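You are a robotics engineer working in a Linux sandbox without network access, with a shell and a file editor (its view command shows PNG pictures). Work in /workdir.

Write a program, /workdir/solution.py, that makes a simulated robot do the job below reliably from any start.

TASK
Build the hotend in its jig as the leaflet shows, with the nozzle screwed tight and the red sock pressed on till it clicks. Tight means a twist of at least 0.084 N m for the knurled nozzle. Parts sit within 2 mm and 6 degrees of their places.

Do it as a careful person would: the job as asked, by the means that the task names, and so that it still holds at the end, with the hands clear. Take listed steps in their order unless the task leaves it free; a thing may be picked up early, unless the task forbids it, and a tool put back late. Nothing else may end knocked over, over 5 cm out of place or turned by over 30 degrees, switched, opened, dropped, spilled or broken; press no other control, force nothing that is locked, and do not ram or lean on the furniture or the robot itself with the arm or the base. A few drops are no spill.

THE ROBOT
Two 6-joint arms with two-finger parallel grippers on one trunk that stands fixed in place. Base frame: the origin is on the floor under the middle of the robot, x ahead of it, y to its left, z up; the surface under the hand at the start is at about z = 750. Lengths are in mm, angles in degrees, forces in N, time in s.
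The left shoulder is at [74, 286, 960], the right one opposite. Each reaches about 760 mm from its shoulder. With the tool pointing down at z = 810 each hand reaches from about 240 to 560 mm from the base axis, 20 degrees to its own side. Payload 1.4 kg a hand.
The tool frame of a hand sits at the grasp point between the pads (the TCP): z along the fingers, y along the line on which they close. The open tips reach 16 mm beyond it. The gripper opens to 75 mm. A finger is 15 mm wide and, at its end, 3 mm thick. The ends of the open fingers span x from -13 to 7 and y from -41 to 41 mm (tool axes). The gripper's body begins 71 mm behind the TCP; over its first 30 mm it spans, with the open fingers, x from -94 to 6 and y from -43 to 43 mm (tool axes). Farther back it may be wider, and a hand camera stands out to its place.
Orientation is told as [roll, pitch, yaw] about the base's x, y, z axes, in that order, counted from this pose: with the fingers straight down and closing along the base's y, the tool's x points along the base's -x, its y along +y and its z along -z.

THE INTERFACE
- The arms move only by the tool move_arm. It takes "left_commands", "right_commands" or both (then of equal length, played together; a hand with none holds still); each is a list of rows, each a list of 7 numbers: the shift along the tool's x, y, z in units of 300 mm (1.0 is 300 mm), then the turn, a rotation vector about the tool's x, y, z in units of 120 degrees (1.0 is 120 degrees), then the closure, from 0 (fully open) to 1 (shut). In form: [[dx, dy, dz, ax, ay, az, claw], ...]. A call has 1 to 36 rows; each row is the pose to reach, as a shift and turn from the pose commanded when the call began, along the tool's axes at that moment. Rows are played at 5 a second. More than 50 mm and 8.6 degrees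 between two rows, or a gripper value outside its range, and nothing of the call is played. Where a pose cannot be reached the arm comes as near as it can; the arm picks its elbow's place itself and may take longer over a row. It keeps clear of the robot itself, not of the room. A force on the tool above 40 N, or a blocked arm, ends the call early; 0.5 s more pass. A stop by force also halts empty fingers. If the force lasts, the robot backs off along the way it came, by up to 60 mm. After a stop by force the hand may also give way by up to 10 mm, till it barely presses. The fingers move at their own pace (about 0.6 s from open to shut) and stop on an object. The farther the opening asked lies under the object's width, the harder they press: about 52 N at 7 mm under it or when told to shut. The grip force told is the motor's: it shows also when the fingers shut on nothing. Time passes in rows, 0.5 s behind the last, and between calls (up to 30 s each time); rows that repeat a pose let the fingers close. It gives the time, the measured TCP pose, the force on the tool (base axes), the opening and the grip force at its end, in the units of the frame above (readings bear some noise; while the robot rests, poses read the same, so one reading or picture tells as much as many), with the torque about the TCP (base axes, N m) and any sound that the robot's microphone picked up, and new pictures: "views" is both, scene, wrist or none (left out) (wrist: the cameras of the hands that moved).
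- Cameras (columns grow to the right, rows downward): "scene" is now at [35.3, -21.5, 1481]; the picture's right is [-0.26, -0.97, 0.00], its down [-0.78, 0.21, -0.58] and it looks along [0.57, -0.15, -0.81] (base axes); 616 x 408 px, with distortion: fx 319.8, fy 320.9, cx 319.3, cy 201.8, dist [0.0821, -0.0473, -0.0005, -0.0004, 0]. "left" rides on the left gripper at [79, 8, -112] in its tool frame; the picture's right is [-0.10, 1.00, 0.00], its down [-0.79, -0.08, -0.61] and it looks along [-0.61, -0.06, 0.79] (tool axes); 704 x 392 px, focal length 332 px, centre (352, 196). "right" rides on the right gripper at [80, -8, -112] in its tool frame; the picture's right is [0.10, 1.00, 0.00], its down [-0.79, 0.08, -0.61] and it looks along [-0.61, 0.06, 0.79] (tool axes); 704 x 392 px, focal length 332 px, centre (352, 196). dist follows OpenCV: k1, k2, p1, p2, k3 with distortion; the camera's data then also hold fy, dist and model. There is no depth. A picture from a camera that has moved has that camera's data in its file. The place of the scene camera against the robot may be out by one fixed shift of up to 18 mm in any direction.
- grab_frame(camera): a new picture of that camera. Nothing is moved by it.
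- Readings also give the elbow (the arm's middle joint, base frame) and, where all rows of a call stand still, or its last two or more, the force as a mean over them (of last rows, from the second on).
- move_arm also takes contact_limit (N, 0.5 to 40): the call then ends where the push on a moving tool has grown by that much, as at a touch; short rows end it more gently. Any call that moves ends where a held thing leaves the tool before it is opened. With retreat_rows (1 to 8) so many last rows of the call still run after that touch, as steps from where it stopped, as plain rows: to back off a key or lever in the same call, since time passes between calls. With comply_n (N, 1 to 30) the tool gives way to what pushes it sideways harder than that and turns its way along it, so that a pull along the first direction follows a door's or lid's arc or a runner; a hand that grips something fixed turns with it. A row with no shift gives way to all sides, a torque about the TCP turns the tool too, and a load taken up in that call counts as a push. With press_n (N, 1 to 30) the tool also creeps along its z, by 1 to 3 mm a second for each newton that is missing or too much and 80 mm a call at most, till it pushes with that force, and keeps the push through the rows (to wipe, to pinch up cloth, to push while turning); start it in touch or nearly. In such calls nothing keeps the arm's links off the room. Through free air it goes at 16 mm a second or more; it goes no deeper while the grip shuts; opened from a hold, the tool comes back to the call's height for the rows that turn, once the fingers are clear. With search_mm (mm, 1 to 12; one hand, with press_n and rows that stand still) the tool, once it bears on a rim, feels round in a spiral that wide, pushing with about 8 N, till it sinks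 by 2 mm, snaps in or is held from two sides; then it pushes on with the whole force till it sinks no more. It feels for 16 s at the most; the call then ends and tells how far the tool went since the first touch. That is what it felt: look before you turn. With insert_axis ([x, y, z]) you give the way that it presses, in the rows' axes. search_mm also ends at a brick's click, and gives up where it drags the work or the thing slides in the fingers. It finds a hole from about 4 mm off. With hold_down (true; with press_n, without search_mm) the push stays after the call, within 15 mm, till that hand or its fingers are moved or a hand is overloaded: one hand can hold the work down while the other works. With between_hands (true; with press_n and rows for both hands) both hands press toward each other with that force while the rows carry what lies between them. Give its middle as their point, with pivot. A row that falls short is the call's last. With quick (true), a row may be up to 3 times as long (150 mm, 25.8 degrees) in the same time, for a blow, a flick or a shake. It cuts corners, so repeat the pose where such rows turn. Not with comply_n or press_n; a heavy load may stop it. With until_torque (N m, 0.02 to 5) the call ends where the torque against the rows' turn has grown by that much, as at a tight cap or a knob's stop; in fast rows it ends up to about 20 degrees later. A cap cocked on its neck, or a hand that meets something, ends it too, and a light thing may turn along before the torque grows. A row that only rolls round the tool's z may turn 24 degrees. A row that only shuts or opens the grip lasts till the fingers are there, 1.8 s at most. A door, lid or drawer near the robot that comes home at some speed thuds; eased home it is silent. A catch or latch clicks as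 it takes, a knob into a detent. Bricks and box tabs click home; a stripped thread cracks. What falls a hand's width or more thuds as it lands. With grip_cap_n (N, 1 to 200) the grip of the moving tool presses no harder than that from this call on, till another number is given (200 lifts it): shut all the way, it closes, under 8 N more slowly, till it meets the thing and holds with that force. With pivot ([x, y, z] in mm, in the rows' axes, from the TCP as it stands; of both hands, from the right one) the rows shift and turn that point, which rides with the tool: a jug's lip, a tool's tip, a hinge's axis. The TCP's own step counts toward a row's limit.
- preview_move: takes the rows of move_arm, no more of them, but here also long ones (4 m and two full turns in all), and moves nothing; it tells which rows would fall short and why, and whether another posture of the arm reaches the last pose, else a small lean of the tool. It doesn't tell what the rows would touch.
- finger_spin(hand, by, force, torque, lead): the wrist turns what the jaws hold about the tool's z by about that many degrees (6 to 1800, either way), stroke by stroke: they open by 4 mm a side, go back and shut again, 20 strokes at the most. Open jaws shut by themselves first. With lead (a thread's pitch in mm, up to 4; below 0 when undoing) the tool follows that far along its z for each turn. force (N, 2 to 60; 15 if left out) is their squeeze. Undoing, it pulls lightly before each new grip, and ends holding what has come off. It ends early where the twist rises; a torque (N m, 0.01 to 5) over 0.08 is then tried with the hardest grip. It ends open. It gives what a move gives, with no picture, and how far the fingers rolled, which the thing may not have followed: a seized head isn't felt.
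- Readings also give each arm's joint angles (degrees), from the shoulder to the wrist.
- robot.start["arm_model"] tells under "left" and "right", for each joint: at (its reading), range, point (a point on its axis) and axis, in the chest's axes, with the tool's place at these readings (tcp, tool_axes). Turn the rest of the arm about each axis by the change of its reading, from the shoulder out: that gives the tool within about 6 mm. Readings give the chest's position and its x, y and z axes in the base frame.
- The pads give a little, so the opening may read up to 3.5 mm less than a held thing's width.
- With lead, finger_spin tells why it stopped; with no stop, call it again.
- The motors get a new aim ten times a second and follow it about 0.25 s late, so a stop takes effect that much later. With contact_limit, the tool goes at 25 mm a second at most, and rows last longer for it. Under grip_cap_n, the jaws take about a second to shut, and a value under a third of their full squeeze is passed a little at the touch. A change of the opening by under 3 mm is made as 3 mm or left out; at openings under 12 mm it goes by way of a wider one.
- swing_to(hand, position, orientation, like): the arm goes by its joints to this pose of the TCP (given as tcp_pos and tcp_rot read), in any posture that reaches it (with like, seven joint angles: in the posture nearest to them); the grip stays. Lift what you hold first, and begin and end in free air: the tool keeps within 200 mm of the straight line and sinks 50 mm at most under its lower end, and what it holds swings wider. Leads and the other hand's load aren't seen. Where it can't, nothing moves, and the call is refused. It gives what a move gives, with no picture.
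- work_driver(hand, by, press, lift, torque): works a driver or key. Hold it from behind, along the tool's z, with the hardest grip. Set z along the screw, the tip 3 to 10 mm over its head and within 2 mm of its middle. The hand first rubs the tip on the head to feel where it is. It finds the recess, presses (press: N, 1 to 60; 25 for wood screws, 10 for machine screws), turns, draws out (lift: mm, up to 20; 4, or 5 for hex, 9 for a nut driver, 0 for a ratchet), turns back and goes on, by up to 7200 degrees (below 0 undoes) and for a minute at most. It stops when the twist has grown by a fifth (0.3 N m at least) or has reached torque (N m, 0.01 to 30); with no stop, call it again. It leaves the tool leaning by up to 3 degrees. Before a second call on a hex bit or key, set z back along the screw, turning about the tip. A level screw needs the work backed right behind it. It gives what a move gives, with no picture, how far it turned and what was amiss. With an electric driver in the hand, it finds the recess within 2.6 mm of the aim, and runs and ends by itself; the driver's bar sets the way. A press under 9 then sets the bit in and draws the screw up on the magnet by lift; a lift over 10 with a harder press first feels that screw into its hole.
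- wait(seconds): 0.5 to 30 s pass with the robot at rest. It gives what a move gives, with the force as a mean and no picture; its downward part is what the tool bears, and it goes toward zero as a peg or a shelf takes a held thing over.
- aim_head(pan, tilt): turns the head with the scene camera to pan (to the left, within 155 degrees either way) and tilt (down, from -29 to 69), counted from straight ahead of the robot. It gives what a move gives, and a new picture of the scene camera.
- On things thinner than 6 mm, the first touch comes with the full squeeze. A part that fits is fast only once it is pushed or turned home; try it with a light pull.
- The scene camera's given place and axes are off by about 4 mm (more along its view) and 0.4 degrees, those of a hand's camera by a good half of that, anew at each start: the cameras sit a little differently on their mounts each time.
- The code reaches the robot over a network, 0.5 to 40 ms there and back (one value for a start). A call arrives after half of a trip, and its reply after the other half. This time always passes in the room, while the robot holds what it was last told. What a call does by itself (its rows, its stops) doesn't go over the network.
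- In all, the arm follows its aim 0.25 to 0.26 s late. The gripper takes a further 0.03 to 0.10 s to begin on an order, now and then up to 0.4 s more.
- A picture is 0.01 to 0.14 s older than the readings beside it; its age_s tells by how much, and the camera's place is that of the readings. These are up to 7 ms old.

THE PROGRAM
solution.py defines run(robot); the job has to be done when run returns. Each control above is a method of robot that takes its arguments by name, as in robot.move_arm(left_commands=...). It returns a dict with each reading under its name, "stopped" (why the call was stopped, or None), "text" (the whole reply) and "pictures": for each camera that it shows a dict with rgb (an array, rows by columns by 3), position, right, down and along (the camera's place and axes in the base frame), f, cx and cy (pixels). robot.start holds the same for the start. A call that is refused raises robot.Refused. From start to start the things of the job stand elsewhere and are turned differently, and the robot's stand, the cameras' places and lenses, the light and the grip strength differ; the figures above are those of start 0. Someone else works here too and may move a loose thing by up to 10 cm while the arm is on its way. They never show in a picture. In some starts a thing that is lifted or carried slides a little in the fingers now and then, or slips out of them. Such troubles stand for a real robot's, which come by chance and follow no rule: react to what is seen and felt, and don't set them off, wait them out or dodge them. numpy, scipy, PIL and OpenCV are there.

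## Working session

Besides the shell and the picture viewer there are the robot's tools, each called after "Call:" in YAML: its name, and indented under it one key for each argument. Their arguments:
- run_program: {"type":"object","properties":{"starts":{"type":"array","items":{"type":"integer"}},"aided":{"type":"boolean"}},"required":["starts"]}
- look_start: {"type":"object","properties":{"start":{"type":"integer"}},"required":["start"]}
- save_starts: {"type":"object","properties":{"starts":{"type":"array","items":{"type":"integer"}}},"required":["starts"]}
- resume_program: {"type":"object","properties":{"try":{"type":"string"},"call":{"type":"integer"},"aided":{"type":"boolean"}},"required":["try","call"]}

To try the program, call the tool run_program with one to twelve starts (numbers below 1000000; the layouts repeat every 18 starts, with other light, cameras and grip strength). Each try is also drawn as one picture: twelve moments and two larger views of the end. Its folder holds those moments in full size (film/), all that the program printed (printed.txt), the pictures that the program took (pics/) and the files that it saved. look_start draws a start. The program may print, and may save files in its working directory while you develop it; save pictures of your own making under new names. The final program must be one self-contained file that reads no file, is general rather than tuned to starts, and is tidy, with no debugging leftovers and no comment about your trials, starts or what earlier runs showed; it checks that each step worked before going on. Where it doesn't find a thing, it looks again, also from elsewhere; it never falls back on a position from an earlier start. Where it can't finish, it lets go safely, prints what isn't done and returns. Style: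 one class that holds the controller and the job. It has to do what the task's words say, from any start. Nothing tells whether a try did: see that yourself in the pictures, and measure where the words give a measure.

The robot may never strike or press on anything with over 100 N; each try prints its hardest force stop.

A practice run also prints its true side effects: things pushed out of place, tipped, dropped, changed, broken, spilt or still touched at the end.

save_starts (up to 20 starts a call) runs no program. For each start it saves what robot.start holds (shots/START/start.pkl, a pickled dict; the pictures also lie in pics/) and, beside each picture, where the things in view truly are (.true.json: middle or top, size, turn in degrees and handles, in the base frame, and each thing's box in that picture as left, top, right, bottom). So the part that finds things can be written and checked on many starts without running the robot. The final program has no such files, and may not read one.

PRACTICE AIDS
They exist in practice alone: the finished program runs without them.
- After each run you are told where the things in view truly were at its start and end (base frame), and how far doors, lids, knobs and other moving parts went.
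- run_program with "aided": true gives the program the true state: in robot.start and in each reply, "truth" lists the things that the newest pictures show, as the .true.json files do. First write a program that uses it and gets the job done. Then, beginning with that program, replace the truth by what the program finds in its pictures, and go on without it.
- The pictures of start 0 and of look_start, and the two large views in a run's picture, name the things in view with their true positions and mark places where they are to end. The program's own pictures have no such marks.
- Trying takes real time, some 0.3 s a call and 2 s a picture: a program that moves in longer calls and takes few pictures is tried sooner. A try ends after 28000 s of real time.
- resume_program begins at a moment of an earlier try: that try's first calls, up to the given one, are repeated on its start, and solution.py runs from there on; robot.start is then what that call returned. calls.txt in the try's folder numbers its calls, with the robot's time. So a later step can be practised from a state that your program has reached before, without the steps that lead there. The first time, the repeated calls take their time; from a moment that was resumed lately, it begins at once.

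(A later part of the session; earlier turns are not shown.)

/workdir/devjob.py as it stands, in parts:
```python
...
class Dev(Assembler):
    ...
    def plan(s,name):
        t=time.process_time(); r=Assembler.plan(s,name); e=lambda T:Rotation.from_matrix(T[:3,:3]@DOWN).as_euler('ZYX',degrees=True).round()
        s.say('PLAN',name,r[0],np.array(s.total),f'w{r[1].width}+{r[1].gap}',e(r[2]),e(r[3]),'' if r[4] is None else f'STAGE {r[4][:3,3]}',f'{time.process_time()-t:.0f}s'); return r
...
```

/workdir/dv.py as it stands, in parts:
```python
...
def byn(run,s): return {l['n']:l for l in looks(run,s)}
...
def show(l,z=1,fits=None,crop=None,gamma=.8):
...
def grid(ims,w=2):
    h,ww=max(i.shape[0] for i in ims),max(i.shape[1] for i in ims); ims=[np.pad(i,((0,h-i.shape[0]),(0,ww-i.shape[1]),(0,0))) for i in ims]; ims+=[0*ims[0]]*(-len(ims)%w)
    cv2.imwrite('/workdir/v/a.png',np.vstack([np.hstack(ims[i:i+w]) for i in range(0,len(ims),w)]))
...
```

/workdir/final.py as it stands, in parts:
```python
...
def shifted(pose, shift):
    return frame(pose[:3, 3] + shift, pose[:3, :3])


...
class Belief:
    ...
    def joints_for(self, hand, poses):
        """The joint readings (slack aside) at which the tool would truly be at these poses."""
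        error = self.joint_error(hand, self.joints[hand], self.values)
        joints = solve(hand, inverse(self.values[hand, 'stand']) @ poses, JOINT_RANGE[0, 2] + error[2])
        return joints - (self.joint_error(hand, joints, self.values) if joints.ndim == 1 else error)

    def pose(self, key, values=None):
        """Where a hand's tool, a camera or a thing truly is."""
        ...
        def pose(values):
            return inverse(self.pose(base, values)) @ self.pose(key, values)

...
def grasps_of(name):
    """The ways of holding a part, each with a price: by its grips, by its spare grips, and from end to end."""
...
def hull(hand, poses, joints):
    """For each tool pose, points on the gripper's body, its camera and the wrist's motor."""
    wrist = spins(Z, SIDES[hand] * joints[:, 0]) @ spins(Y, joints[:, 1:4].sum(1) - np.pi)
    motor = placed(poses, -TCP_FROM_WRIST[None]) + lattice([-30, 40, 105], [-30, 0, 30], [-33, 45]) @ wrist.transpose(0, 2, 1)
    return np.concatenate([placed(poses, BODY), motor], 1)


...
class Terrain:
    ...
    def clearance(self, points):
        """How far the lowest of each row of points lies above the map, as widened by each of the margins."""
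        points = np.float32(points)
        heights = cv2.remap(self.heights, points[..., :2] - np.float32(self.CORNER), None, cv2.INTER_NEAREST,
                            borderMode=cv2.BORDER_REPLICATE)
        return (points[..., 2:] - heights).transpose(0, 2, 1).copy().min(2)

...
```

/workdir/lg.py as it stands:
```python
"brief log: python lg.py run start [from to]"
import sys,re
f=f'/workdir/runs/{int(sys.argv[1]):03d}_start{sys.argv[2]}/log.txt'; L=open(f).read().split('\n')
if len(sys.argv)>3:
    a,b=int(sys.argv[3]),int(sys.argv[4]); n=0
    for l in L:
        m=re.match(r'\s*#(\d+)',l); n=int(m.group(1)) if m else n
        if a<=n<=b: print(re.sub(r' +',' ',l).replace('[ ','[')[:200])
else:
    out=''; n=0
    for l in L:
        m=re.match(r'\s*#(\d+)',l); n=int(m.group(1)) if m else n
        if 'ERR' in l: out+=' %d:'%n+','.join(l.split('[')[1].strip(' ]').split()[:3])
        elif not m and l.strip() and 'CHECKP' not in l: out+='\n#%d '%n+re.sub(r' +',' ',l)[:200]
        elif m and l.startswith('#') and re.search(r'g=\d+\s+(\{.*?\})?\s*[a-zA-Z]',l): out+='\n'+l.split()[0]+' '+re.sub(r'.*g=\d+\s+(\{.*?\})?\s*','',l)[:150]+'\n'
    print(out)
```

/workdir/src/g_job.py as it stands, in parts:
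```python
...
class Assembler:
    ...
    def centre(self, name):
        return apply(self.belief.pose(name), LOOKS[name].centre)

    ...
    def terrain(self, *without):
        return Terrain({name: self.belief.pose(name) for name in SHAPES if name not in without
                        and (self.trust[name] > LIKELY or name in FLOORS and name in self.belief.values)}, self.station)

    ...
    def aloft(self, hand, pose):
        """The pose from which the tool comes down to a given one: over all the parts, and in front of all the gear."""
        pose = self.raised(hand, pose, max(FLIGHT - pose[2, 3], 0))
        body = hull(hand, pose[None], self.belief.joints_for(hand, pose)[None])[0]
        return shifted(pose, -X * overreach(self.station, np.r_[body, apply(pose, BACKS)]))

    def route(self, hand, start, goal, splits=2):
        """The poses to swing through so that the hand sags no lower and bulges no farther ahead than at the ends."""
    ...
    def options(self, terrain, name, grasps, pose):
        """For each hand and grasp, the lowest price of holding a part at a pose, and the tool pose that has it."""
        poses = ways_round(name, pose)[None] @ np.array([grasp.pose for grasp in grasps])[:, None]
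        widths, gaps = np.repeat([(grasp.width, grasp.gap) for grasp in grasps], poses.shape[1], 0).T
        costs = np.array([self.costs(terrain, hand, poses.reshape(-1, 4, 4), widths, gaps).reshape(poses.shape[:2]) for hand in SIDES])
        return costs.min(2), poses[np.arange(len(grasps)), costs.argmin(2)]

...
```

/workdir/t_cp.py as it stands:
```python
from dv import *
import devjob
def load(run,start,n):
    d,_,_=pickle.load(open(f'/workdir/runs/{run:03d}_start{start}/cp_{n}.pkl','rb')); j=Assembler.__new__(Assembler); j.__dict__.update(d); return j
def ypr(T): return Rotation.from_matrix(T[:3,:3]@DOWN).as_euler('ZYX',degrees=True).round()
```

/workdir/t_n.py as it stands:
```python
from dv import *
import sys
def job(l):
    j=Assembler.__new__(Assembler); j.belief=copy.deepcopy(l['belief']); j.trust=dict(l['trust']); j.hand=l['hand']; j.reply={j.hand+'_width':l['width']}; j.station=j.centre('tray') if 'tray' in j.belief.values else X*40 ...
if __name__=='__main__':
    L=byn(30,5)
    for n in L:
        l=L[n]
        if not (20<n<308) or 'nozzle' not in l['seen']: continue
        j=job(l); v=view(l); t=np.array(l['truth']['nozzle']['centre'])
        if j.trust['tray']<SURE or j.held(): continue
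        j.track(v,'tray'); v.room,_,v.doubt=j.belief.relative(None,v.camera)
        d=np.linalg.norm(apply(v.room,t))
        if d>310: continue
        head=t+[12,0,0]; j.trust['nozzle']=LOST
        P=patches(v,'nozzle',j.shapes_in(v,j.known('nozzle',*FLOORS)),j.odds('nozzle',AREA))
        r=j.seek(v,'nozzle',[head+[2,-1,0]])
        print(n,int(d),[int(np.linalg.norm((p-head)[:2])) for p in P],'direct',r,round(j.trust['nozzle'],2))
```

```bash
cd /workdir; export OPENBLAS_NUM_THREADS=1; python3 lg.py 34 53 255 275 | grep -v noseek | cut -c1-150; python3 -c "
from dv import *
L=byn(34,53); print([n for n in L if 255<n<470])
M=byn(34,84)
grid([show(L[446]),show(L[454]),show(M[367]),show(M[445])])"
```

```text
#255 t=474 move_ l [307.4 49.9 837. ] ypr=[-52. -15. -0.] F=[2 -2 1] tz=0.03 w=4.4 g=0 
 #256 tray 0.56 moved [-0.1 -0. 0. -0. -0. -0. ] vs truth [9. 6.5 -0.1] yaw -90/-90 tilt 0/0
 #256 jig 0.09 moved [-0.1 -0.1 0. -0. 0. -0. ] vs truth [11.9 3.9 0.6] yaw -176/-177 tilt 0/0
 #256 ring 1.01 moved [0.3 -0. 0.3 -1.7 -1.2 0.3] vs truth [10.2 3.1 0.2] yaw 0/-112 tilt 2/0
#257 t=480 move_ l [306. 53.9 881.3] ypr=[-52. -15. 0.] F=[0 0 -2] tz=0.06 w=0.0 g=29 
#258 t=481 swing l [306.8 31.5 881.5] ypr=[30. -15. -0.] F=[0 0 1] tz=-0.04 w=0.0 g=29 
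#259 t=482 move_ l [308.6 26.9 838.3] ypr=[30. -15. -0.] F=[0 0 2] tz=-0.01 w=0.0 g=29 
 #260 tray 0.66 moved [-0.1 -0.2 -0. -0. -0. -0. ] vs truth [8.8 6.2 -0.1] yaw -90/-90 tilt 0/0
 #260 jig 0.35 moved [0.3 0.2 0. 0. 0. 0. ] vs truth [12.1 4. 0.6] yaw -176/-177 tilt 0/0
 #260 ring 1.00 moved [-0.5 0.8 -0. 1.3 -0.1 0.1] vs truth [9.8 3.9 0.2] yaw 0/-112 tilt 1/0
PLAN ring right [4.7 0.3 0.9 0. ] w18+12 [111. -19. -1.] [54. -20. -0.] 1s
#261 t=488 move_ l [306.2 31.1 880.8] ypr=[30. -15. 0.] F=[0 0 -2] tz=0.04 w=0.0 g=29 
#262 t=490 swing l [244. 422. 959.8] ypr=[33. -1. 1.] F=[4 2 2] tz=0.02 w=0.0 g=29 
#263 t=491 swing r [312.6 16.4 882.1] ypr=[110. -19. -1.] F=[-4 -6 -1] tz=-0.06 w=0.0 g=43 
#264 t=493 move_ r [316.5 26.7 823.5] ypr=[111. -19. -1.] F=[-2 -1 2] tz=-0.05 w=29.9 g=0 
 #265 ring 1.36 moved [-10.4 -11.3 0.4 5.2 2.4 9. ] vs truth [28.6 39.1 0.6] yaw 9/-103 tilt 5/0
#266 t=495 move_ r [312.7 20.6 786.9] ypr=[120. -25. -1.] F=[1 1 2] tz=-0.03 w=29.9 g=0 
#267 t=496 move_ r [313.9 22.1 786. ] ypr=[120. -25. -1.] F=[-1 -1 0] tz=-0.01 w=29.9 g=0 
 #268 ring -1.06 moved [0. 0. 0. 0. 0. 0.] vs truth [48.6 71.1 0.6] yaw 9/-100 tilt 5/0
PRINT Setback: the ring is not where it was
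#269 t=498 move_ r [313.8 21.8 786.1] ypr=[120. -25. -1.] F=[1 1 0] tz=-0.03 w=29.9 g=0 
#270 t=499 move_ r [313.8 22. 786.1] ypr=[120. -25. -1.] F=[1 1 0] tz=0.0 w=40.0 g=0 
#271 t=502 move_ r [313.5 22.3 830.3] ypr=[120. -25. -1.] F=[-3 -4 -3] tz=0.0 w=40.0 g=0 
STEP ring #271
#272 t=504 move_ r [309.5 16.5 880.8] ypr=[120. -25. -1.] F=[4 3 -2] tz=0.01 w=40.0 g=0 
#273 t=505 swing r [245.1 -421.1 958.9] ypr=[-32. -0. 0.] F=[3 -2 1] tz=0.05 w=40.0 g=0 
#274 t=507 swing l [293.2 46.1 880.6] ypr=[-53. -15. -0.] F=[-3 4 0] tz=0.01 w=0.0 g=29 
#275 t=508 move_ l [293.4 38.4 838.4] ypr=[-54. -15. -0.] F=[1 -1 3] tz=0.02 w=0.0 g=29 
[256, 260, 265, 268, 276, 281, 287, 291, 296, 300, 304, 308, 312, 316, 321, 326, 330, 335, 340, 345, 350, 355, 360, 365, 369, 374, 379, 383, 388, 393, 398, 403, 408, 413, 418, 423, 427, 433, 437, 442, 446, 450, 454, 458, 460]
```

View /workdir/v/a.png

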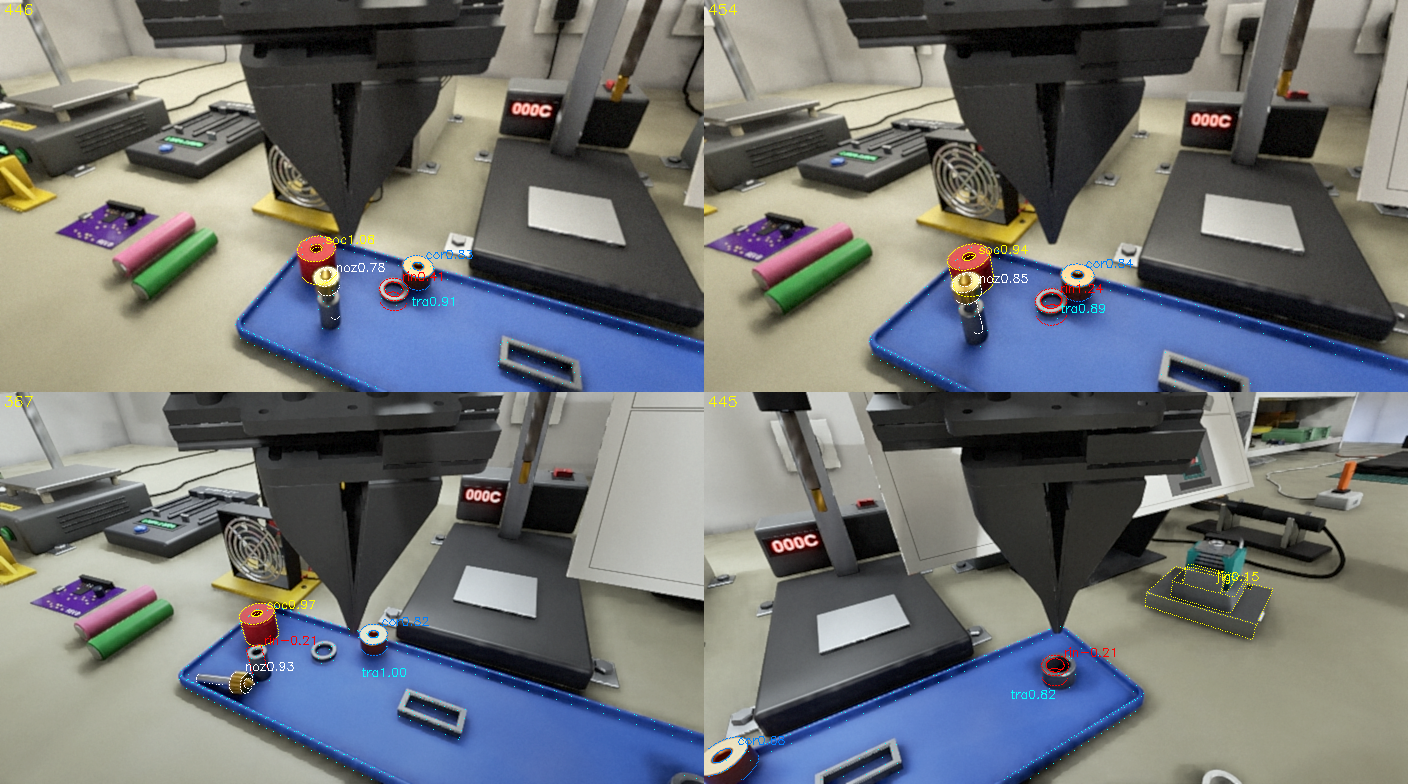

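```bash
cd /workdir; export OPENBLAS_NUM_THREADS=1; python3 lg.py 34 81 | head -30; grep -h "SEEK cooler" runs/034_start81/log.txt | cut -c1-140 | head; python3 lg.py 34 81 40 56 | grep -v noseek | cut -c1-190; python3 -c "
from dv import *
L=byn(34,81); print([n for n in L if n<200])"
```

```text
#0 STEP cooler #0
#29 STEP cooler #29
#37 PLAN cooler left [6.5 0.7 2.3 0. ] w22+12 [-18. -35. -0.] [ 0. -35. 0.] 0s
#52 STEP cooler held #52
#52 PLAN cooler left [8.4 0. 0.6 4.3] w22+12 [-18. -35. -0.] [-80. -35. -0.] STAGE [320. -40. 750.] 3s
#53 stopped in row 4 (left hand): the held thing left the tool; the commanded pose is now the measured one

#53 PRINT Setback: the arm was stopped: stopped in row 4 (left hand): the held thing left the tool; the commanded pose is now the measured one
#54 PRINT Setback: the cooler slipped out of the fingers
#54 STEP cooler #54
#83 STEP cooler #83
#93 PRINT Setback: no grasp of the cooler is in reach
#96 STEP cooler #96
#240 PRINT Setback: the cooler is nowhere to be seen
#243 STEP cooler #243
#349 STEP cooler #349
#358 PRINT Setback: the cooler is not where it seemed to be
#361 STEP cooler #361
#496 PRINT Setback: the cooler is nowhere to be seen
#499 STEP cooler #499
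#599 STEP cooler #599
#608 PRINT Setback: the cooler is not where it seemed to be
#611 STEP cooler #611
   #25 SEEK cooler 0.58 beat -1.00 3s vs truth [-3.3  8.8 -0.2] yaw 162/161 tilt 0/0
   #83 SEEK cooler -0.20 beat -1.00 8s vs truth [-2.9  8.3  0.5] yaw -107/-109 tilt 98/98
   #349 SEEK cooler -0.09 beat -1.00 9s vs truth [-128.3  -14.5   17.2] yaw 83/-109 tilt 114/98
   #599 SEEK cooler -0.14 beat -1.00 11s vs truth [-127.8  -19.5   16.6] yaw 95/-109 tilt 114/98
#40 t=85 move_ l [494. 56.3 856.6] ypr=[-19. -35. -0.] F=[-1 0 2] tz=0.03 w=33.8 g=0 
 #41 cooler 0.74 moved [-0.1 -0. -0. 0. 0.1 0.1] vs truth [-3.4 8.4 -0.1] yaw 162/161 tilt 0/0
#42 t=87 move_ l [500.6 51.9 818.6] ypr=[-18. -35. -0.] F=[1 1 2] tz=-0.04 w=33.8 g=0 
#43 t=88 move_ l [502.7 50.7 817.5] ypr=[-18. -35. -0.] F=[1 0 1] tz=0.02 w=33.8 g=0 
 #44 cooler 0.87 moved [-0.2 -0.1 0. 0.1 0.1 0. ] vs truth [-3.6 8.3 -0.1] yaw 162/161 tilt 0/0
#45 t=90 move_ l [502.3 51.5 801.9] ypr=[-18. -35. 0.] F=[0 0 2] tz=0.03 w=33.8 g=0 
#46 t=91 move_ l [502. 51.6 800.3] ypr=[-18. -35. 0.] F=[0 -1 2] tz=-0.03 w=33.8 g=0 
#47 t=92 move_ l [501.3 52.7 799.4] ypr=[-18. -35. 0.] F=[4 -1 0] tz=-0.02 w=33.8 g=0 
#48 t=93 move_ l [501.1 51.5 799.6] ypr=[-18. -35. -0.] F=[-1 0 -1] tz=0.0 w=33.8 g=0 
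#49 t=95 move_ l [501.4 51.1 799.9] ypr=[-18. -35. -0.] F=[0 1 -1] tz=-0.02 w=21.7 g=23 {'grip_cap_n': 25} 
#50 t=96 move_ l [501. 51. 799.3] ypr=[-18. -35. -0.] F=[5 -2 0] tz=0.0 w=21.7 g=23 
#51 t=98 move_ l [499.2 51.8 826.9] ypr=[-18. -34. -0.] F=[3 -2 -3] tz=0.01 w=21.7 g=23 
 #52 cooler 0.90 moved [0.7 -0.2 0.8 -0.1 -0.4 -0.1] vs truth [-3.4 7.6 1.6] yaw -18/161 tilt 0/0
STEP cooler held #52
PLAN cooler left [8.4 0. 0.6 4.3] w22+12 [-18. -35. -0.] [-80. -35. -0.] STAGE [320. -40. 750.] 3s
#53 t=103 move_ l [493.3 55. 880.8] ypr=[-18. -35. -0.] F=[2 0 1] tz=-0.03 w=5.3 g=0 stopped in row 4 (left hand): the held thing left the tool; the commanded pose is now the measured one
PRINT Setback: the arm was stopped: stopped in row 4 (left hand): the held thing left the tool; the commanded pose is now the measured one
#54 t=104 move_ l [493. 55.1 880.3] ypr=[-18. -34. -0.] F=[1 0 0] tz=-0.01 w=0.0 g=20 
PRINT Setback: the cooler slipped out of the fingers
STEP cooler #54
#55 t=105 swing l [461.3 47.1 883.7] ypr=[-0. -25. -1.] F=[-3 2 -1] tz=-0.06 w=0.0 g=21 
#56 t=106 move_ l [459.5 45.7 873.6] ypr=[0. -25. -0.] F=[-2 1 1] tz=-0.06 w=0.0 g=20 
[3, 5, 7, 11, 13, 15, 17, 21, 25, 29, 33, 37, 41, 44, 52, 57, 60, 64, 67, 71, 75, 79, 83, 87, 93, 99, 103, 110, 115, 119, 123, 127, 131, 136, 141, 145, 150, 154, 159, 164, 169, 174, 179, 184, 188, 192, 197]
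```

```bash
cd /workdir; export OPENBLAS_NUM_THREADS=1; python3 lg.py 34 85 | tail -32 | cut -c1-250; python3 lg.py 34 85 405 428 | grep -v noseek | cut -c1-190
```

```text
#422 PLAN nozzle right [4.7 0. 1.2 0. ] w12.6+12 [158. 30. -19.] [-22. -49. -1.] 1s
#423 PRINT Setback: it found no way there; nothing moved
#426 STEP nozzle held #426
#426 PLAN nozzle right [4.7 0. 1.2 0. ] w12.6+12 [158. 30. -18.] [-22. -49. -1.] 1s
#426 PRINT Setback: it found no way there; nothing moved
#428 STEP nozzle held #428
#428 PLAN nozzle right [4.7 0. 1.2 0. ] w12.6+12 [158. 30. -18.] [-22. -49. -1.] 1s
#428 PRINT Setback: it found no way there; nothing moved
#430 STEP nozzle held #430
#430 PLAN nozzle right [4.7 0. 1.2 0. ] w12.6+12 [159. 30. -18.] [-22. -49. -1.] 1s
#430 PRINT Setback: it found no way there; nothing moved
#432 STEP nozzle held #432
#432 PLAN nozzle right [4.7 0. 1.2 0. ] w12.6+12 [158. 30. -18.] [-22. -49. -1.] 1s
#432 PRINT Setback: it found no way there; nothing moved
#434 STEP nozzle held #434
#434 PLAN nozzle right [4.7 0. 1.2 0. ] w12.6+12 [159. 30. -18.] [-22. -49. -1.] 1s
#434 PRINT Setback: it found no way there; nothing moved
#436 STEP nozzle held #436
#436 PLAN nozzle right [4.7 0. 1.2 0. ] w12.6+12 [159. 30. -17.] [-22. -49. -1.] 1s
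#436 PRINT Setback: it found no way there; nothing moved
#438 STEP nozzle held #438
#438 PLAN nozzle right [4.7 0. 1.2 0. ] w12.6+12 [159. 30. -16.] [-22. -49. -1.] 1s
#438 PRINT Setback: it found no way there; nothing moved
#440 STEP nozzle held #440
#440 PLAN nozzle right [4.7 0. 1.2 0. ] w12.6+12 [159. 30. -16.] [-22. -49. -1.] 1s
#440 PRINT Setback: it found no way there; nothing moved
#442 STEP nozzle held #442
#442 PLAN nozzle right [4.7 0. 1.2 0. ] w12.6+12 [159. 30. -16.] [-22. -49. -1.] 1s
#442 PRINT Setback: it found no way there; nothing moved
#444 STEP nozzle held #444
#444 PLAN nozzle right [4.7 0. 1.2 0. ] w12.6+12 [159. 30. -16.] [-22. -49. -1.] 1s
#444 PRINT Setback: it found no way there; nothing moved
 #405 tray 1.10 moved [-0. -0.1 0. 0. -0. -0. ] vs truth [-2.3 4.5 -0.1] yaw -91/-91 tilt 0/0
 #405 sock 1.23 moved [-0.1 -0.1 0.1 0. -0.1 -0.1] vs truth [-1.7 5. -0.2] yaw -8/-15 tilt 0/0
 #405 nozzle 0.84 moved [-0.3 -0.4 -0. 0.7 -1. -1.8] vs truth [-2.2 4.9 -0.4] yaw -173/-10 tilt 82/82
#406 t=634 move_ l [383.4 187.2 880.9] ypr=[-30. -15. 0.] F=[-1 0 -2] tz=0.04 w=0.0 g=24 
#407 t=636 swing l [390. 177.1 881.2] ypr=[30. -15. -1.] F=[-2 2 -2] tz=-0.07 w=0.0 g=24 
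#408 t=637 move_ l [393.9 172.7 836.8] ypr=[30. -15. -0.] F=[1 1 4] tz=-0.07 w=0.0 g=24 
 #409 tray 1.10 moved [0. -0. -0. -0. 0. -0.] vs truth [-2.3 4.6 -0.1] yaw -91/-91 tilt 0/0
 #409 nozzle 0.73 moved [0. 0. 0.1 -1. 0.1 0.4] vs truth [-2.2 4.8 -0.3] yaw -166/-10 tilt 82/82
PLAN nozzle right [8.2 3.5 1.2 0. ] w12.6+12 [165. 32. -7.] [47. -50. -0.] 1s
#410 t=643 move_ l [388.8 174.4 880.6] ypr=[30. -15. -0.] F=[-1 1 -2] tz=-0.01 w=0.0 g=25 
#411 t=645 swing l [243.8 421.3 959.5] ypr=[33. -0. 1.] F=[3 1 1] tz=0.08 w=0.0 g=24 
#412 t=647 swing r [382.7 173.4 884.8] ypr=[164. 31. -9.] F=[-4 -13 -1] tz=0.0 w=0.0 g=24 
#413 t=648 move_ r [391.3 180.3 830.5] ypr=[165. 32. -9.] F=[1 6 1] tz=-0.05 w=25.0 g=0 
 #414 tray 0.76 moved [-0.1 -0. 0. -0. 0. -0.1] vs truth [-2.4 4.6 -0.1] yaw -91/-91 tilt 0/0
 #414 nozzle 0.76 moved [-0.3 0. 0. -0.4 0.1 0.2] vs truth [-2.6 4.7 -0.3] yaw -164/-10 tilt 82/82
#415 t=652 move_ r [395.2 186.8 789.3] ypr=[166. 32. -7.] F=[-4 -10 2] tz=-0.02 w=25.0 g=0 
 #416 nozzle 0.82 moved [-0.3 -0.2 0. -0.5 0.2 -0.1] vs truth [-2.8 4.6 -0.2] yaw -161/-10 tilt 82/82
#417 t=654 move_ r [394.7 182.6 770.3] ypr=[166. 32. -6.] F=[0 1 2] tz=0.05 w=25.0 g=0 
#418 t=655 move_ r [395.6 185.4 770.5] ypr=[166. 32. -6.] F=[-4 -8 1] tz=-0.07 w=25.0 g=0 
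#419 t=657 move_ r [396.3 187.2 770.8] ypr=[166. 32. -7.] F=[-1 -3 2] tz=0.02 w=12.2 g=40 {'grip_cap_n': 40} 
#420 t=658 move_ r [396.6 188.1 772.8] ypr=[166. 32. -7.] F=[-4 -9 2] tz=-0.04 w=12.2 g=40 
#421 t=660 move_ r [396.9 188.8 804.1] ypr=[165. 32. -7.] F=[1 3 -2] tz=0.01 w=12.1 g=40 
 #422 nozzle 1.23 moved [0.1 -0.8 -0.3 0. 1.1 -0.9] vs truth [-3.5 4.1 1.5] yaw 135/-17 tilt 81/82
STEP nozzle held #422
PLAN nozzle right [4.7 0. 1.2 0. ] w12.6+12 [158. 30. -19.] [-22. -49. -1.] 1s
#423 t=663 move_ r [386.7 175.3 881. ] ypr=[165. 31. -7.] F=[5 12 -1] tz=-0.01 w=12.2 g=41 
PRINT Setback: it found no way there; nothing moved
#425 t=664 move_ r [385.9 173.4 879.1] ypr=[166. 31. -6.] F=[-2 -6 -1] tz=0.03 w=12.2 g=41 
#426 t=666 move_ r [385.9 172.3 922.7] ypr=[166. 31. -6.] F=[-3 -8 -1] tz=-0.04 w=12.2 g=42 
STEP nozzle held #426
PLAN nozzle right [4.7 0. 1.2 0. ] w12.6+12 [158. 30. -18.] [-22. -49. -1.] 1s
PRINT Setback: it found no way there; nothing moved
#428 t=668 move_ r [386.1 172.9 922.4] ypr=[166. 31. -7.] F=[1 2 0] tz=-0.04 w=12.2 g=41 
STEP nozzle held #428
PLAN nozzle right [4.7 0. 1.2 0. ] w12.6+12 [158. 30. -18.] [-22. -49. -1.] 1s
PRINT Setback: it found no way there; nothing moved
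```

```bash
cd /workdir; export OPENBLAS_NUM_THREADS=1; python3 lg.py 34 76 | cut -c1-250
```

```text
#0 STEP cooler #0
#30 STEP cooler #30
#38 PLAN cooler right [4.1 0.6 0.5 0. ] w28+12 [ 19. -31. -0.] [-12. -30. 0.] 0s
#52 STEP cooler held #52
#52 PLAN cooler right [3.5 0. 0.5 0. ] w28+12 [ 19. -30. -1.] [-12. -30. -0.] 0s 61:-1.,0.3,8.4 62:-1.6,0.2,4. 63:-2.1,0.5,-0.
#67 STEP shroud check cooler #67
#72 SEATED cooler jig est [0. 0. 0.] true [ 0.3 8.2 790. ] 766.0 tilt 0 yaw -180.0
#72 STEP shroud #72
#80 PLAN shroud right [6.5 1.2 1.8 0. ] w37+12 [-90. -10. 1.] [-12. -10. 0.] 0s
#94 STEP shroud held #94
#94 PLAN shroud right [5.4 0. 1.9 0. ] w37+12 [-89. -10. 0.] [-12. -10. -0.] 0s
#98 PRINT Setback: the cooler is not seen in its place
#100 STEP shroud held check cooler #100
#105 SEATED cooler None est [ 0.2 13.6 4.4] true [ 0.3 8.2 790. ] 766.0 tilt 0 yaw -180.0
#105 PRINT Setback: the cooler does not sit in its place
#107 STEP shroud held #107
#107 PLAN shroud right [9. 0. 0.2 5.2] w37+12 [-30. -30. -0.] [ 90. -10. -0.] STAGE [320. -40. 750.] 4s
#116 STEP cooler #116
#123 PLAN cooler right [3.8 0.4 0.4 0. ] w28+12 [-12. -20. 0.] [-12. -20. 0.] 0s
#137 STEP cooler held #137
#137 PLAN cooler right [3.4 0. 0.4 0. ] w28+12 [-12. -21. 0.] [-12. -20. 0.] 0s 149:1.9,-0.1,16.2 150:2.2,0.1,15.9 155:-0.6,-0.1,5.5 157:-1.3,-0.3,0.3 159:-0.9,0.,0.3
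#163 STEP shroud check cooler #163
#168 SEATED cooler jig est [0. 0. 0.] true [ 0.3 8.2 790. ] 766.0 tilt 0 yaw -180.0
#168 STEP shroud #168
#176 PLAN shroud right [5.1 0.3 1.3 0. ] w37+12 [ 91. -20. -0.] [-12. -20. 0.] 0s
#190 STEP shroud held #190
#190 PLAN shroud right [4.2 0. 0.7 0. ] w37+12 [ 91. -21. -2.] [-11. -20. -0.] 0s 202:-1.3,0.3,29.9 203:-1.2,-0.9,25.2 204:-0.8,-1.1,17.7 205:-1.,0.7,11.7 206:-0.8,-1.4,4.8 207:-1.,0.,0.6
#211 STEP fan check shroud #211
#216 SEATED shroud cooler est [0. 0. 0.] true [ -0.2 1. 795. ] 781.0 tilt 0 yaw 1.0
#216 STEP fan #216
#223 PLAN fan right [4. 0.6 0.4 0. ] w30+12 [ -1. -27. 1.] [-12. -25. 0.] 0s
#238 STEP fan held #238
#238 PLAN fan right [3.4 0. 0.4 0. ] w30+12 [ -1. -27. 1.] [-12. -26. 1.] 0s 249:-2.2,1.2,22.2 250:-1.6,0.2,19.7 251:0.2,-0.2,14.8 252:0.2,-0.9,9.3
#256 STEP ring check fan #256
#261 SEATED fan shroud est [0. 0. 0.] true [ 0.3 -11.2 799. ] 784.0 tilt 1 yaw 0.0
#261 STEP ring #261
#270 PLAN ring right [4.8 0.8 0.5 0. ] w18+12 [ 21. -21. -0.] [-22. -20. 0.] 1s
#283 STEP ring held #283
#283 PLAN ring right [3.9 0. 0.4 0. ] w18+12 [ 31. -21. -0.] [-22. -20. 0.] 0s 295:-0.9,-0.9,-0.3 296:-1.1,0.2,-0.3
#300 STEP core check ring #300
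#305 SEATED ring cooler est [0. 0. 0.] true [ 0.5 7.3 815. ] 810.0 tilt 0 yaw -31.0
#305 STEP core #305
#313 PLAN core right [5. 1.1 0.4 0. ] w20+12 [ -0. -22. 1.] [ 8. -20. 0.] 0s
#329 STEP core held #329
#329 PLAN core right [4. 0. 0.5 0. ] w20+12 [ 41. -24. -0.] [ -2. -22. 1.] 0s
#333 PRINT Setback: the core has shifted in the fingers
#335 STEP core held #335
#335 PLAN core right [7.9 0. 0.3 4.1] w20+12 [ -2. -21. 0.] [ 59. -22. 1.] STAGE [320. -40. 750.] 4s
#343 STEP core check ring #343
#351 SEATED ring cooler est [0. 0. 0.] true [ 0.5 7.3 815. ] 810.0 tilt 0 yaw -31.0
#351 STEP core #351
#358 PLAN core right [4.1 0.3 0.7 0. ] w20+12 [120. -1. 1.] [108. -0. -0.] 1s
#365 PRINT Setback: the core is not where it was
#368 STEP core #368
#376 PLAN core right [4.2 0.4 0.7 0. ] w20+12 [128. -1. 2.] [108. -0. -0.] 1s
#391 STEP core held #391
#391 PLAN core right [4.5 0. 1.5 0. ] w20+12 [-40. -7. 0.] [-92. -5. 1.] 1s 402:-1.6,0.5,2.1 403:-1.6,0.6,1.8 404:-1.7,0.8,1.3 407:-0.8,0.3,-1.7 408:1.5,0.1,0.6
#412 STEP nozzle check core #412
#417 SEATED core None est [-0.7 0.5 1.7] true [ -0.9 9. 824. ] 816.0 tilt 0 yaw 83.0
#417 PRINT Setback: the core does not sit in its place
#420 STEP core check ring #420
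#424 SEATED ring cooler est [0. 0. 0.] true [ 0.3 8.2 815. ] 810.0 tilt 0 yaw -31.0
#424 STEP core #424
#430 PLAN core right [4.5 0.8 0.7 0. ] w20+12 [109. 0. 1.] [108. -0. -0.] 1s
#444 STEP core held #444
#444 PLAN core right [3.7 0. 0.7 0. ] w20+12 [109. -0. 1.] [108. 1. -2.] 1s 452:0.2,-1.1,1.8 453:0.2,-0.3,1.7 454:-0.1,-0.2,1.4 459:-0.2,0.5,-1.9
#463 STEP nozzle check core #463
#468 SEATED core ring est [0. 0. 0.] true [ 0.3 8.2 824. ] 816.0 tilt 0 yaw 82.0
#468 STEP nozzle #468
#476 PLAN nozzle left [13.3 0.6 0.6 5.7] w5.2+12 [-94. -7. 4.] [-60. -17. -0.] STAGE [302.6 -9.9 752.6] 13s
#489 STEP nozzle held #489
#489 PLAN nozzle left [14.6 0. 0.4 7.7] w5.2+12 [-94. -7. 4.] [-60. -1. 0.] STAGE [302.8 -10.1 763. ] 15s
#498 STEP nozzle #498
#507 PLAN nozzle right [5.9 1.2 1.8 0. ] w12.6+12 [-57. 23. 3.] [-32. -60. 1.] 1s
#520 STEP nozzle held #520
#520 PLAN nozzle right [4.8 0. 1.8 0. ] w12.6+12 [-57. 23. 1.] [-33. -60. 2.] 1s 532:-0.3,-0.7,26.7 533:-1.1,0.3,22.3 534:-1.1,0.5,14.8 535:0.1,-0.8,9.5
#539 STEP screw check nozzle #539
#543 SEATED nozzle core est [-0. 0. 6.] true [ 0.3 8.2 830. ] 808.0 tilt 0 yaw -138.0
#543 STEP screw #543
#543 STROKE right -10 110 -64
#652 stopped in row 20 (right hand): the torque grew by the amount asked; the commanded pose is now the measured one

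#668 stopped in row 20 (right hand): the torque grew by the amount asked; the commanded pose is now the measured one

#671 STEP sock #671
#680 PLAN sock right [4.9 1.1 0.8 0. ] w26+12 [ 37. -40. -0.] [-21. -41. -1.] 1s
#696 STEP sock held #696
#696 PLAN sock right [5.5 0. 2.5 0. ] w26+12 [ 39. -41. -0.] [-41. -41. -0.] 1s 705:-1.9,0.2,13.7 706:-1.4,0.4,13. 707:0.6,0.9,8.7 708:1.1,-0.3,8.3 712:-0.,1.4,8.2 713:0.9,1.6,3.
#717 STEP press check sock #717
#722 SEATED sock core est [0. 0. 1.] true [ 0.3 8.2 834. ] 823.0 tilt 0 yaw 106.0
#722 STEP press #722
#735 heard: snap

#738 PRINT The hotend is built.
```

```bash
cd /workdir; export OPENBLAS_NUM_THREADS=1; python3 -c "
from dv import *
L=byn(34,81); M=byn(34,76); print([n for n in M if 90<n<110])
grid([show(L[n]) for n in (57,60,83,87,93,349)])"; python3 lg.py 34 76 95 106 | grep -v noseek | cut -c1-150; python3 lg.py 34 81 57 94 | grep -E "cooler|jig" | cut -c1-150
```

```text
[94, 98, 101, 105]
#95 t=189 move_ r [493.4 -135.7 879. ] ypr=[-89. -10. 0.] F=[-2 -1 -2] tz=0.04 w=36.3 g=17 
#96 t=191 swing r [505.4 -278.3 875. ] ypr=[-12. -10. -1.] F=[5 0 -1] tz=-0.01 w=36.3 g=16 
#97 t=192 move_ r [525.1 -280.9 872.6] ypr=[-12. -10. -0.] F=[-7 0 -1] tz=-0.02 w=36.3 g=17 
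 #98 jig 0.80 moved [0.2 -0.1 -0. -0. 0. 0.2] vs truth [0.3 -3.7 0.4] yaw -102/-102 tilt 0/0
 #98 cooler -0.11 moved [0. 0. 0. 0. 0. 0.] vs truth [0.2 -3.2 -0.8] yaw -102/78 tilt 0/0
PRINT Setback: the cooler is not seen in its place
#99 t=193 move_ r [525.5 -280.8 875.3] ypr=[-12. -10. -0.] F=[2 1 1] tz=0.0 w=36.3 g=17 
#100 t=196 move_ r [525.9 -280.7 918.6] ypr=[-12. -10. -0.] F=[-4 1 -1] tz=-0.02 w=36.1 g=17 
STEP shroud held check cooler #100
 #101 jig 0.48 moved [-0.1 -0.1 -0. 0. -0. -0. ] vs truth [0.2 -3.7 0.3] yaw -102/-102 tilt 0/0
 #101 cooler 0.60 moved [13. -3.2 4.4 -4.3 -18.3 -0.5] vs truth [5.6 -4.7 2.3] yaw -103/78 tilt 19/0
#102 t=198 move_ r [507.7 -280.3 918.4] ypr=[-12. -10. -0.] F=[8 -1 1] tz=0.01 w=36.1 g=17 
#103 t=200 swing r [508.1 -259.7 875.5] ypr=[-29. -29. -0.] F=[7 1 0] tz=0.09 w=36.1 g=18 
#104 t=200 move_ r [506.4 -257.6 868.8] ypr=[-30. -30. -0.] F=[5 1 0] tz=0.09 w=36.1 g=17 
 #105 jig 0.60 moved [-0. -0.1 0. -0. 0. -0. ] vs truth [0.1 -3.8 0.4] yaw -102/-102 tilt 0/0
 #105 cooler -0.46 moved [0. 0. 0. 0. 0. 0.] vs truth [-0.1 -3.4 -0.9] yaw -102/78 tilt 0/0
SEATED cooler None est [0.2 13.6 4.4] true [0.3 8.2 790. ] 766.0 tilt 0 yaw -180.0
PRINT Setback: the cooler does not sit in its place
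#106 t=203 move_ r [505.7 -257.6 867.9] ypr=[-30. -30. -0.] F=[0 0 -1] tz=-0.02 w=36.1 g=17 
 #57 jig 0.75 moved [0. -0. -0. 0. -0. -0.1] vs truth [-1. 5.9 0.5] yaw -180/180 tilt 0/0
 #57 noseek cooler 10s
 #60 jig 0.71 moved [-0.2 0.4 0. 0. -0. 0.1] vs truth [-1.3 6.6 0.5] yaw -179/180 tilt 0/0
 #60 noseek cooler 9s
 #64 jig 0.52 moved [-0.1 -0. 0. 0. 0. 0. ] vs truth [-1.2 6.8 0.6] yaw -179/180 tilt 0/0
 #64 noseek cooler 8s
 #67 noseek cooler 6s
 #71 jig 0.82 moved [0.1 0.2 0. 0. 0. -0.2] vs truth [-1.6 7.1 0.6] yaw -180/180 tilt 0/0
 #71 noseek cooler 10s
 #75 jig 0.47 moved [-0. -0.1 0. 0. 0. 0.1] vs truth [-1.6 7.3 0.6] yaw -180/180 tilt 0/0
 #75 noseek cooler 9s
 #79 jig 0.50 moved [0.2 0. -0. 0. -0. 0.1] vs truth [-1.5 7.1 0.6] yaw -180/180 tilt 0/0
 #79 noseek cooler 7s
 #83 jig 0.88 moved [-0. -0.1 -0. 0. -0. 0. ] vs truth [-1.5 6.7 0.6] yaw -180/180 tilt 0/0
 #83 SEEK cooler -0.20 beat -1.00 8s vs truth [-2.9 8.3 0.5] yaw -107/-109 tilt 98/98
STEP cooler #83
 #87 jig 0.97 moved [-0. -0.1 0. 0. 0. -0. ] vs truth [-1.6 6.5 0.6] yaw -180/180 tilt 0/0
 #87 cooler 0.57 moved [-0.1 0.1 0. -0.1 -0.4 -0.1] vs truth [-2.9 8.3 0.5] yaw -104/-109 tilt 98/98
 #87 noseek cooler 1s
 #93 cooler 0.42 moved [0.4 -0.3 -0.4 -0. 0.3 -0.5] vs truth [1.8 13.7 0.1] yaw -106/-109 tilt 98/98
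 #93 noseek cooler 1s
PRINT Setback: no grasp of the cooler is in reach
```

View /workdir/v/a.png

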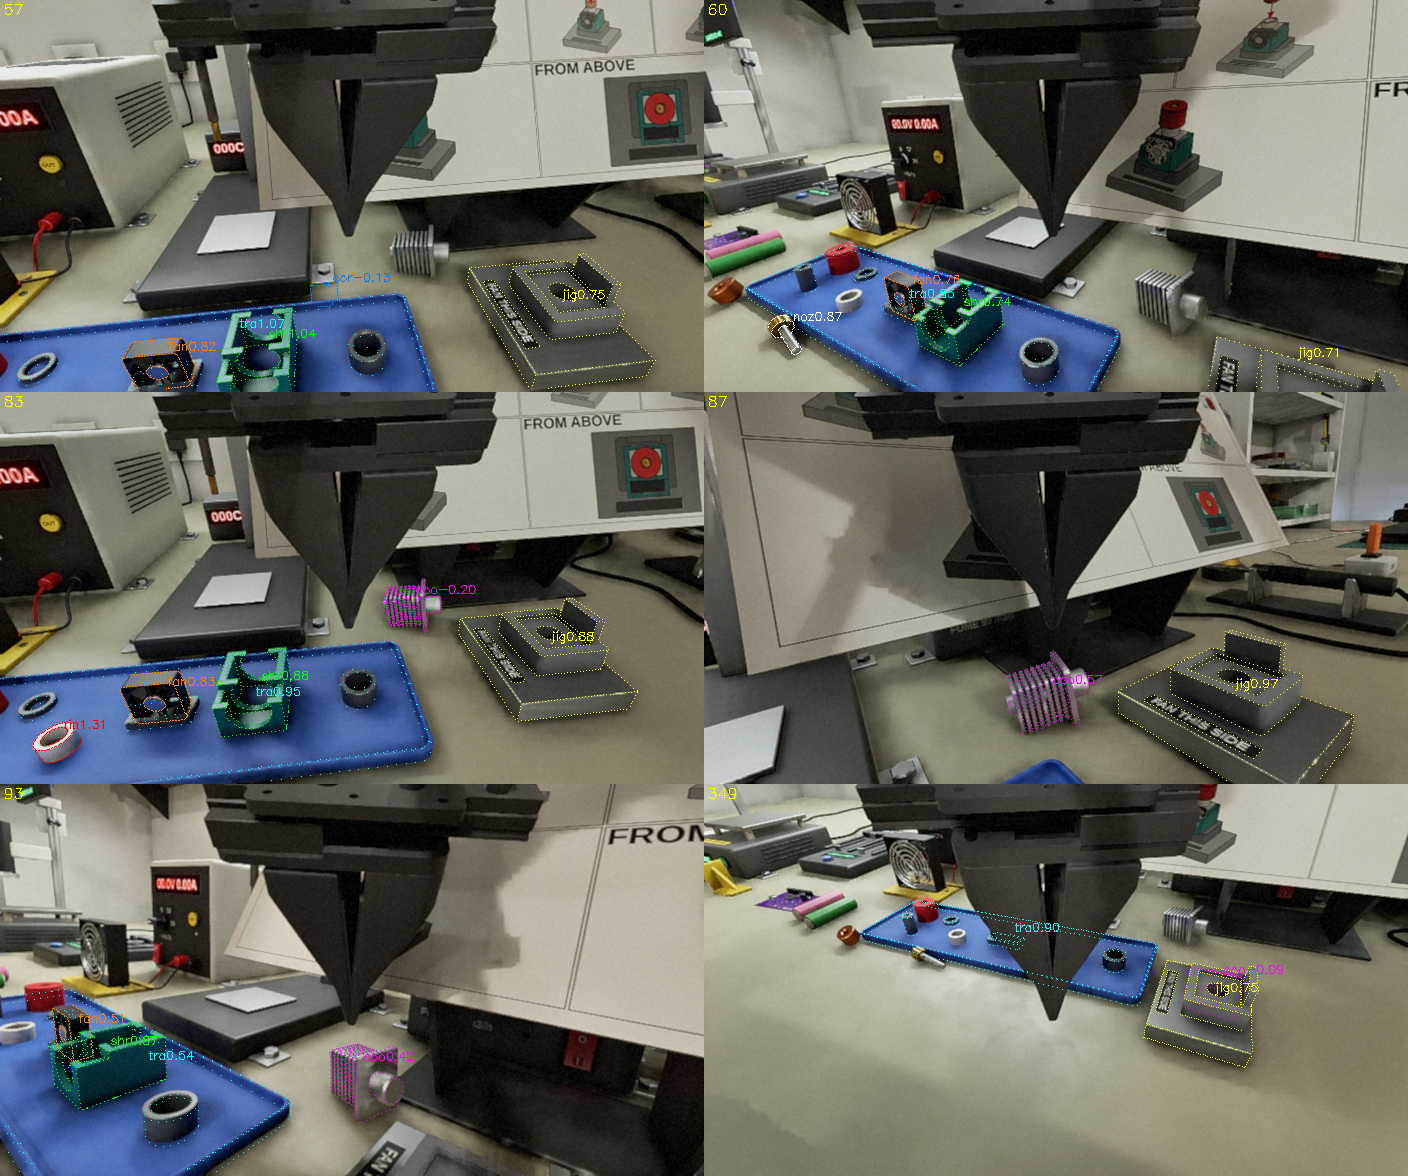

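```bash
cd /workdir; export OPENBLAS_NUM_THREADS=1; python3 -c "
from dv import *
M=byn(34,76)
grid([show(M[n],2,crop=(192,110,512,392)) for n in (72,98,101,105)],2)"
cat > t_a.py <<'E'
from t_cp import *
j=load(34,85,422); j.letdowns=[]
hand,g,take,put,stage=j.plan('nozzle')
print(ypr(put),put[:3,3])
goal=j.aloft(hand,shifted(put,Z*50)); here=j.aloft(hand,j.belief.pose(hand))
print(np.degrees(j.belief.joints_for(hand,here)),here[:3,3])
for p in j.route(hand,here,goal): print(p[:3,3],ypr(p),np.degrees(j.belief.joints_for(hand,p)))
L=byn(34,81)
from t_n import job
j=job(L[93]); j.trust['cooler']=0.2
print(j.station,j.centre('cooler'))
gr=grasps_of('cooler'); T=j.terrain('cooler')
c,p=j.options(T,'cooler',gr,j.belief.pose('cooler'))
for k in np.argsort(c.ravel())[:6]:
    s,k=np.unravel_index(k,c.shape); h=list(SIDES)[s]; P=p[s,k]; q=j.belief.joints_for(h,P)
    b=hull(h,P[None],q[None])[0]; cl=T.clearance(b[:,None])[:,3]
    print(h,c[s,k].round(1),gr[k].width,gr[k].gap,ypr(P),P[:3,3],np.degrees(q).round(),'worst body',b[cl.argmin()].round(),cl.min().round(),cl.argmin())
E
python3 t_a.py
```

```text
[-22. -49.  -1.] [ 468.3 -217.8  853.7]
[  67.3   63.8   40.3   61.4  119.1 -105.5] [388. 176. 880.]
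[ 468.3 -217.8  903.7] [-22. -49.  -1.] [ 20.9  11.4 120.1   8.5 122.5  30.2]
[474.  163.4 754.9] [560.4 -13.8 767. ]
left 65.3 47.6 12 [ -8. -50. -12.] [549.3 -13.7 773.6] [ 34.  51.  93. -18.  95.  17.] worst body [578.  40. 879.] -6.0 40
left 65.3 47.6 6 [ -8. -50. -12.] [549.3 -13.7 773.6] [ 34.  51.  93. -18.  95.  17.] worst body [578.  40. 879.] -6.0 40
right 65.6 47.6 12 [ -8. -50. -12.] [549.3 -13.7 773.6] [ 39.  65.  64.  25. 136.  44.] worst body [578.  40. 879.] -6.0 40
right 65.6 47.6 6 [ -8. -50. -12.] [549.3 -13.7 773.6] [ 39.  65.  64.  25. 136.  44.] worst body [578.  40. 879.] -6.0 40
left 89.9 47.6 12 [ -4. -60. -16.] [548.4 -13.7 771.7] [ 35.  52. 102. -38.  99.  16.] worst body [417.  46. 735.] -15.0 62
left 89.9 47.6 6 [ -4. -60. -16.] [548.4 -13.7 771.7] [ 35.  52. 102. -38.  99.  16.] worst body [417.  46. 735.] -15.0 62
```

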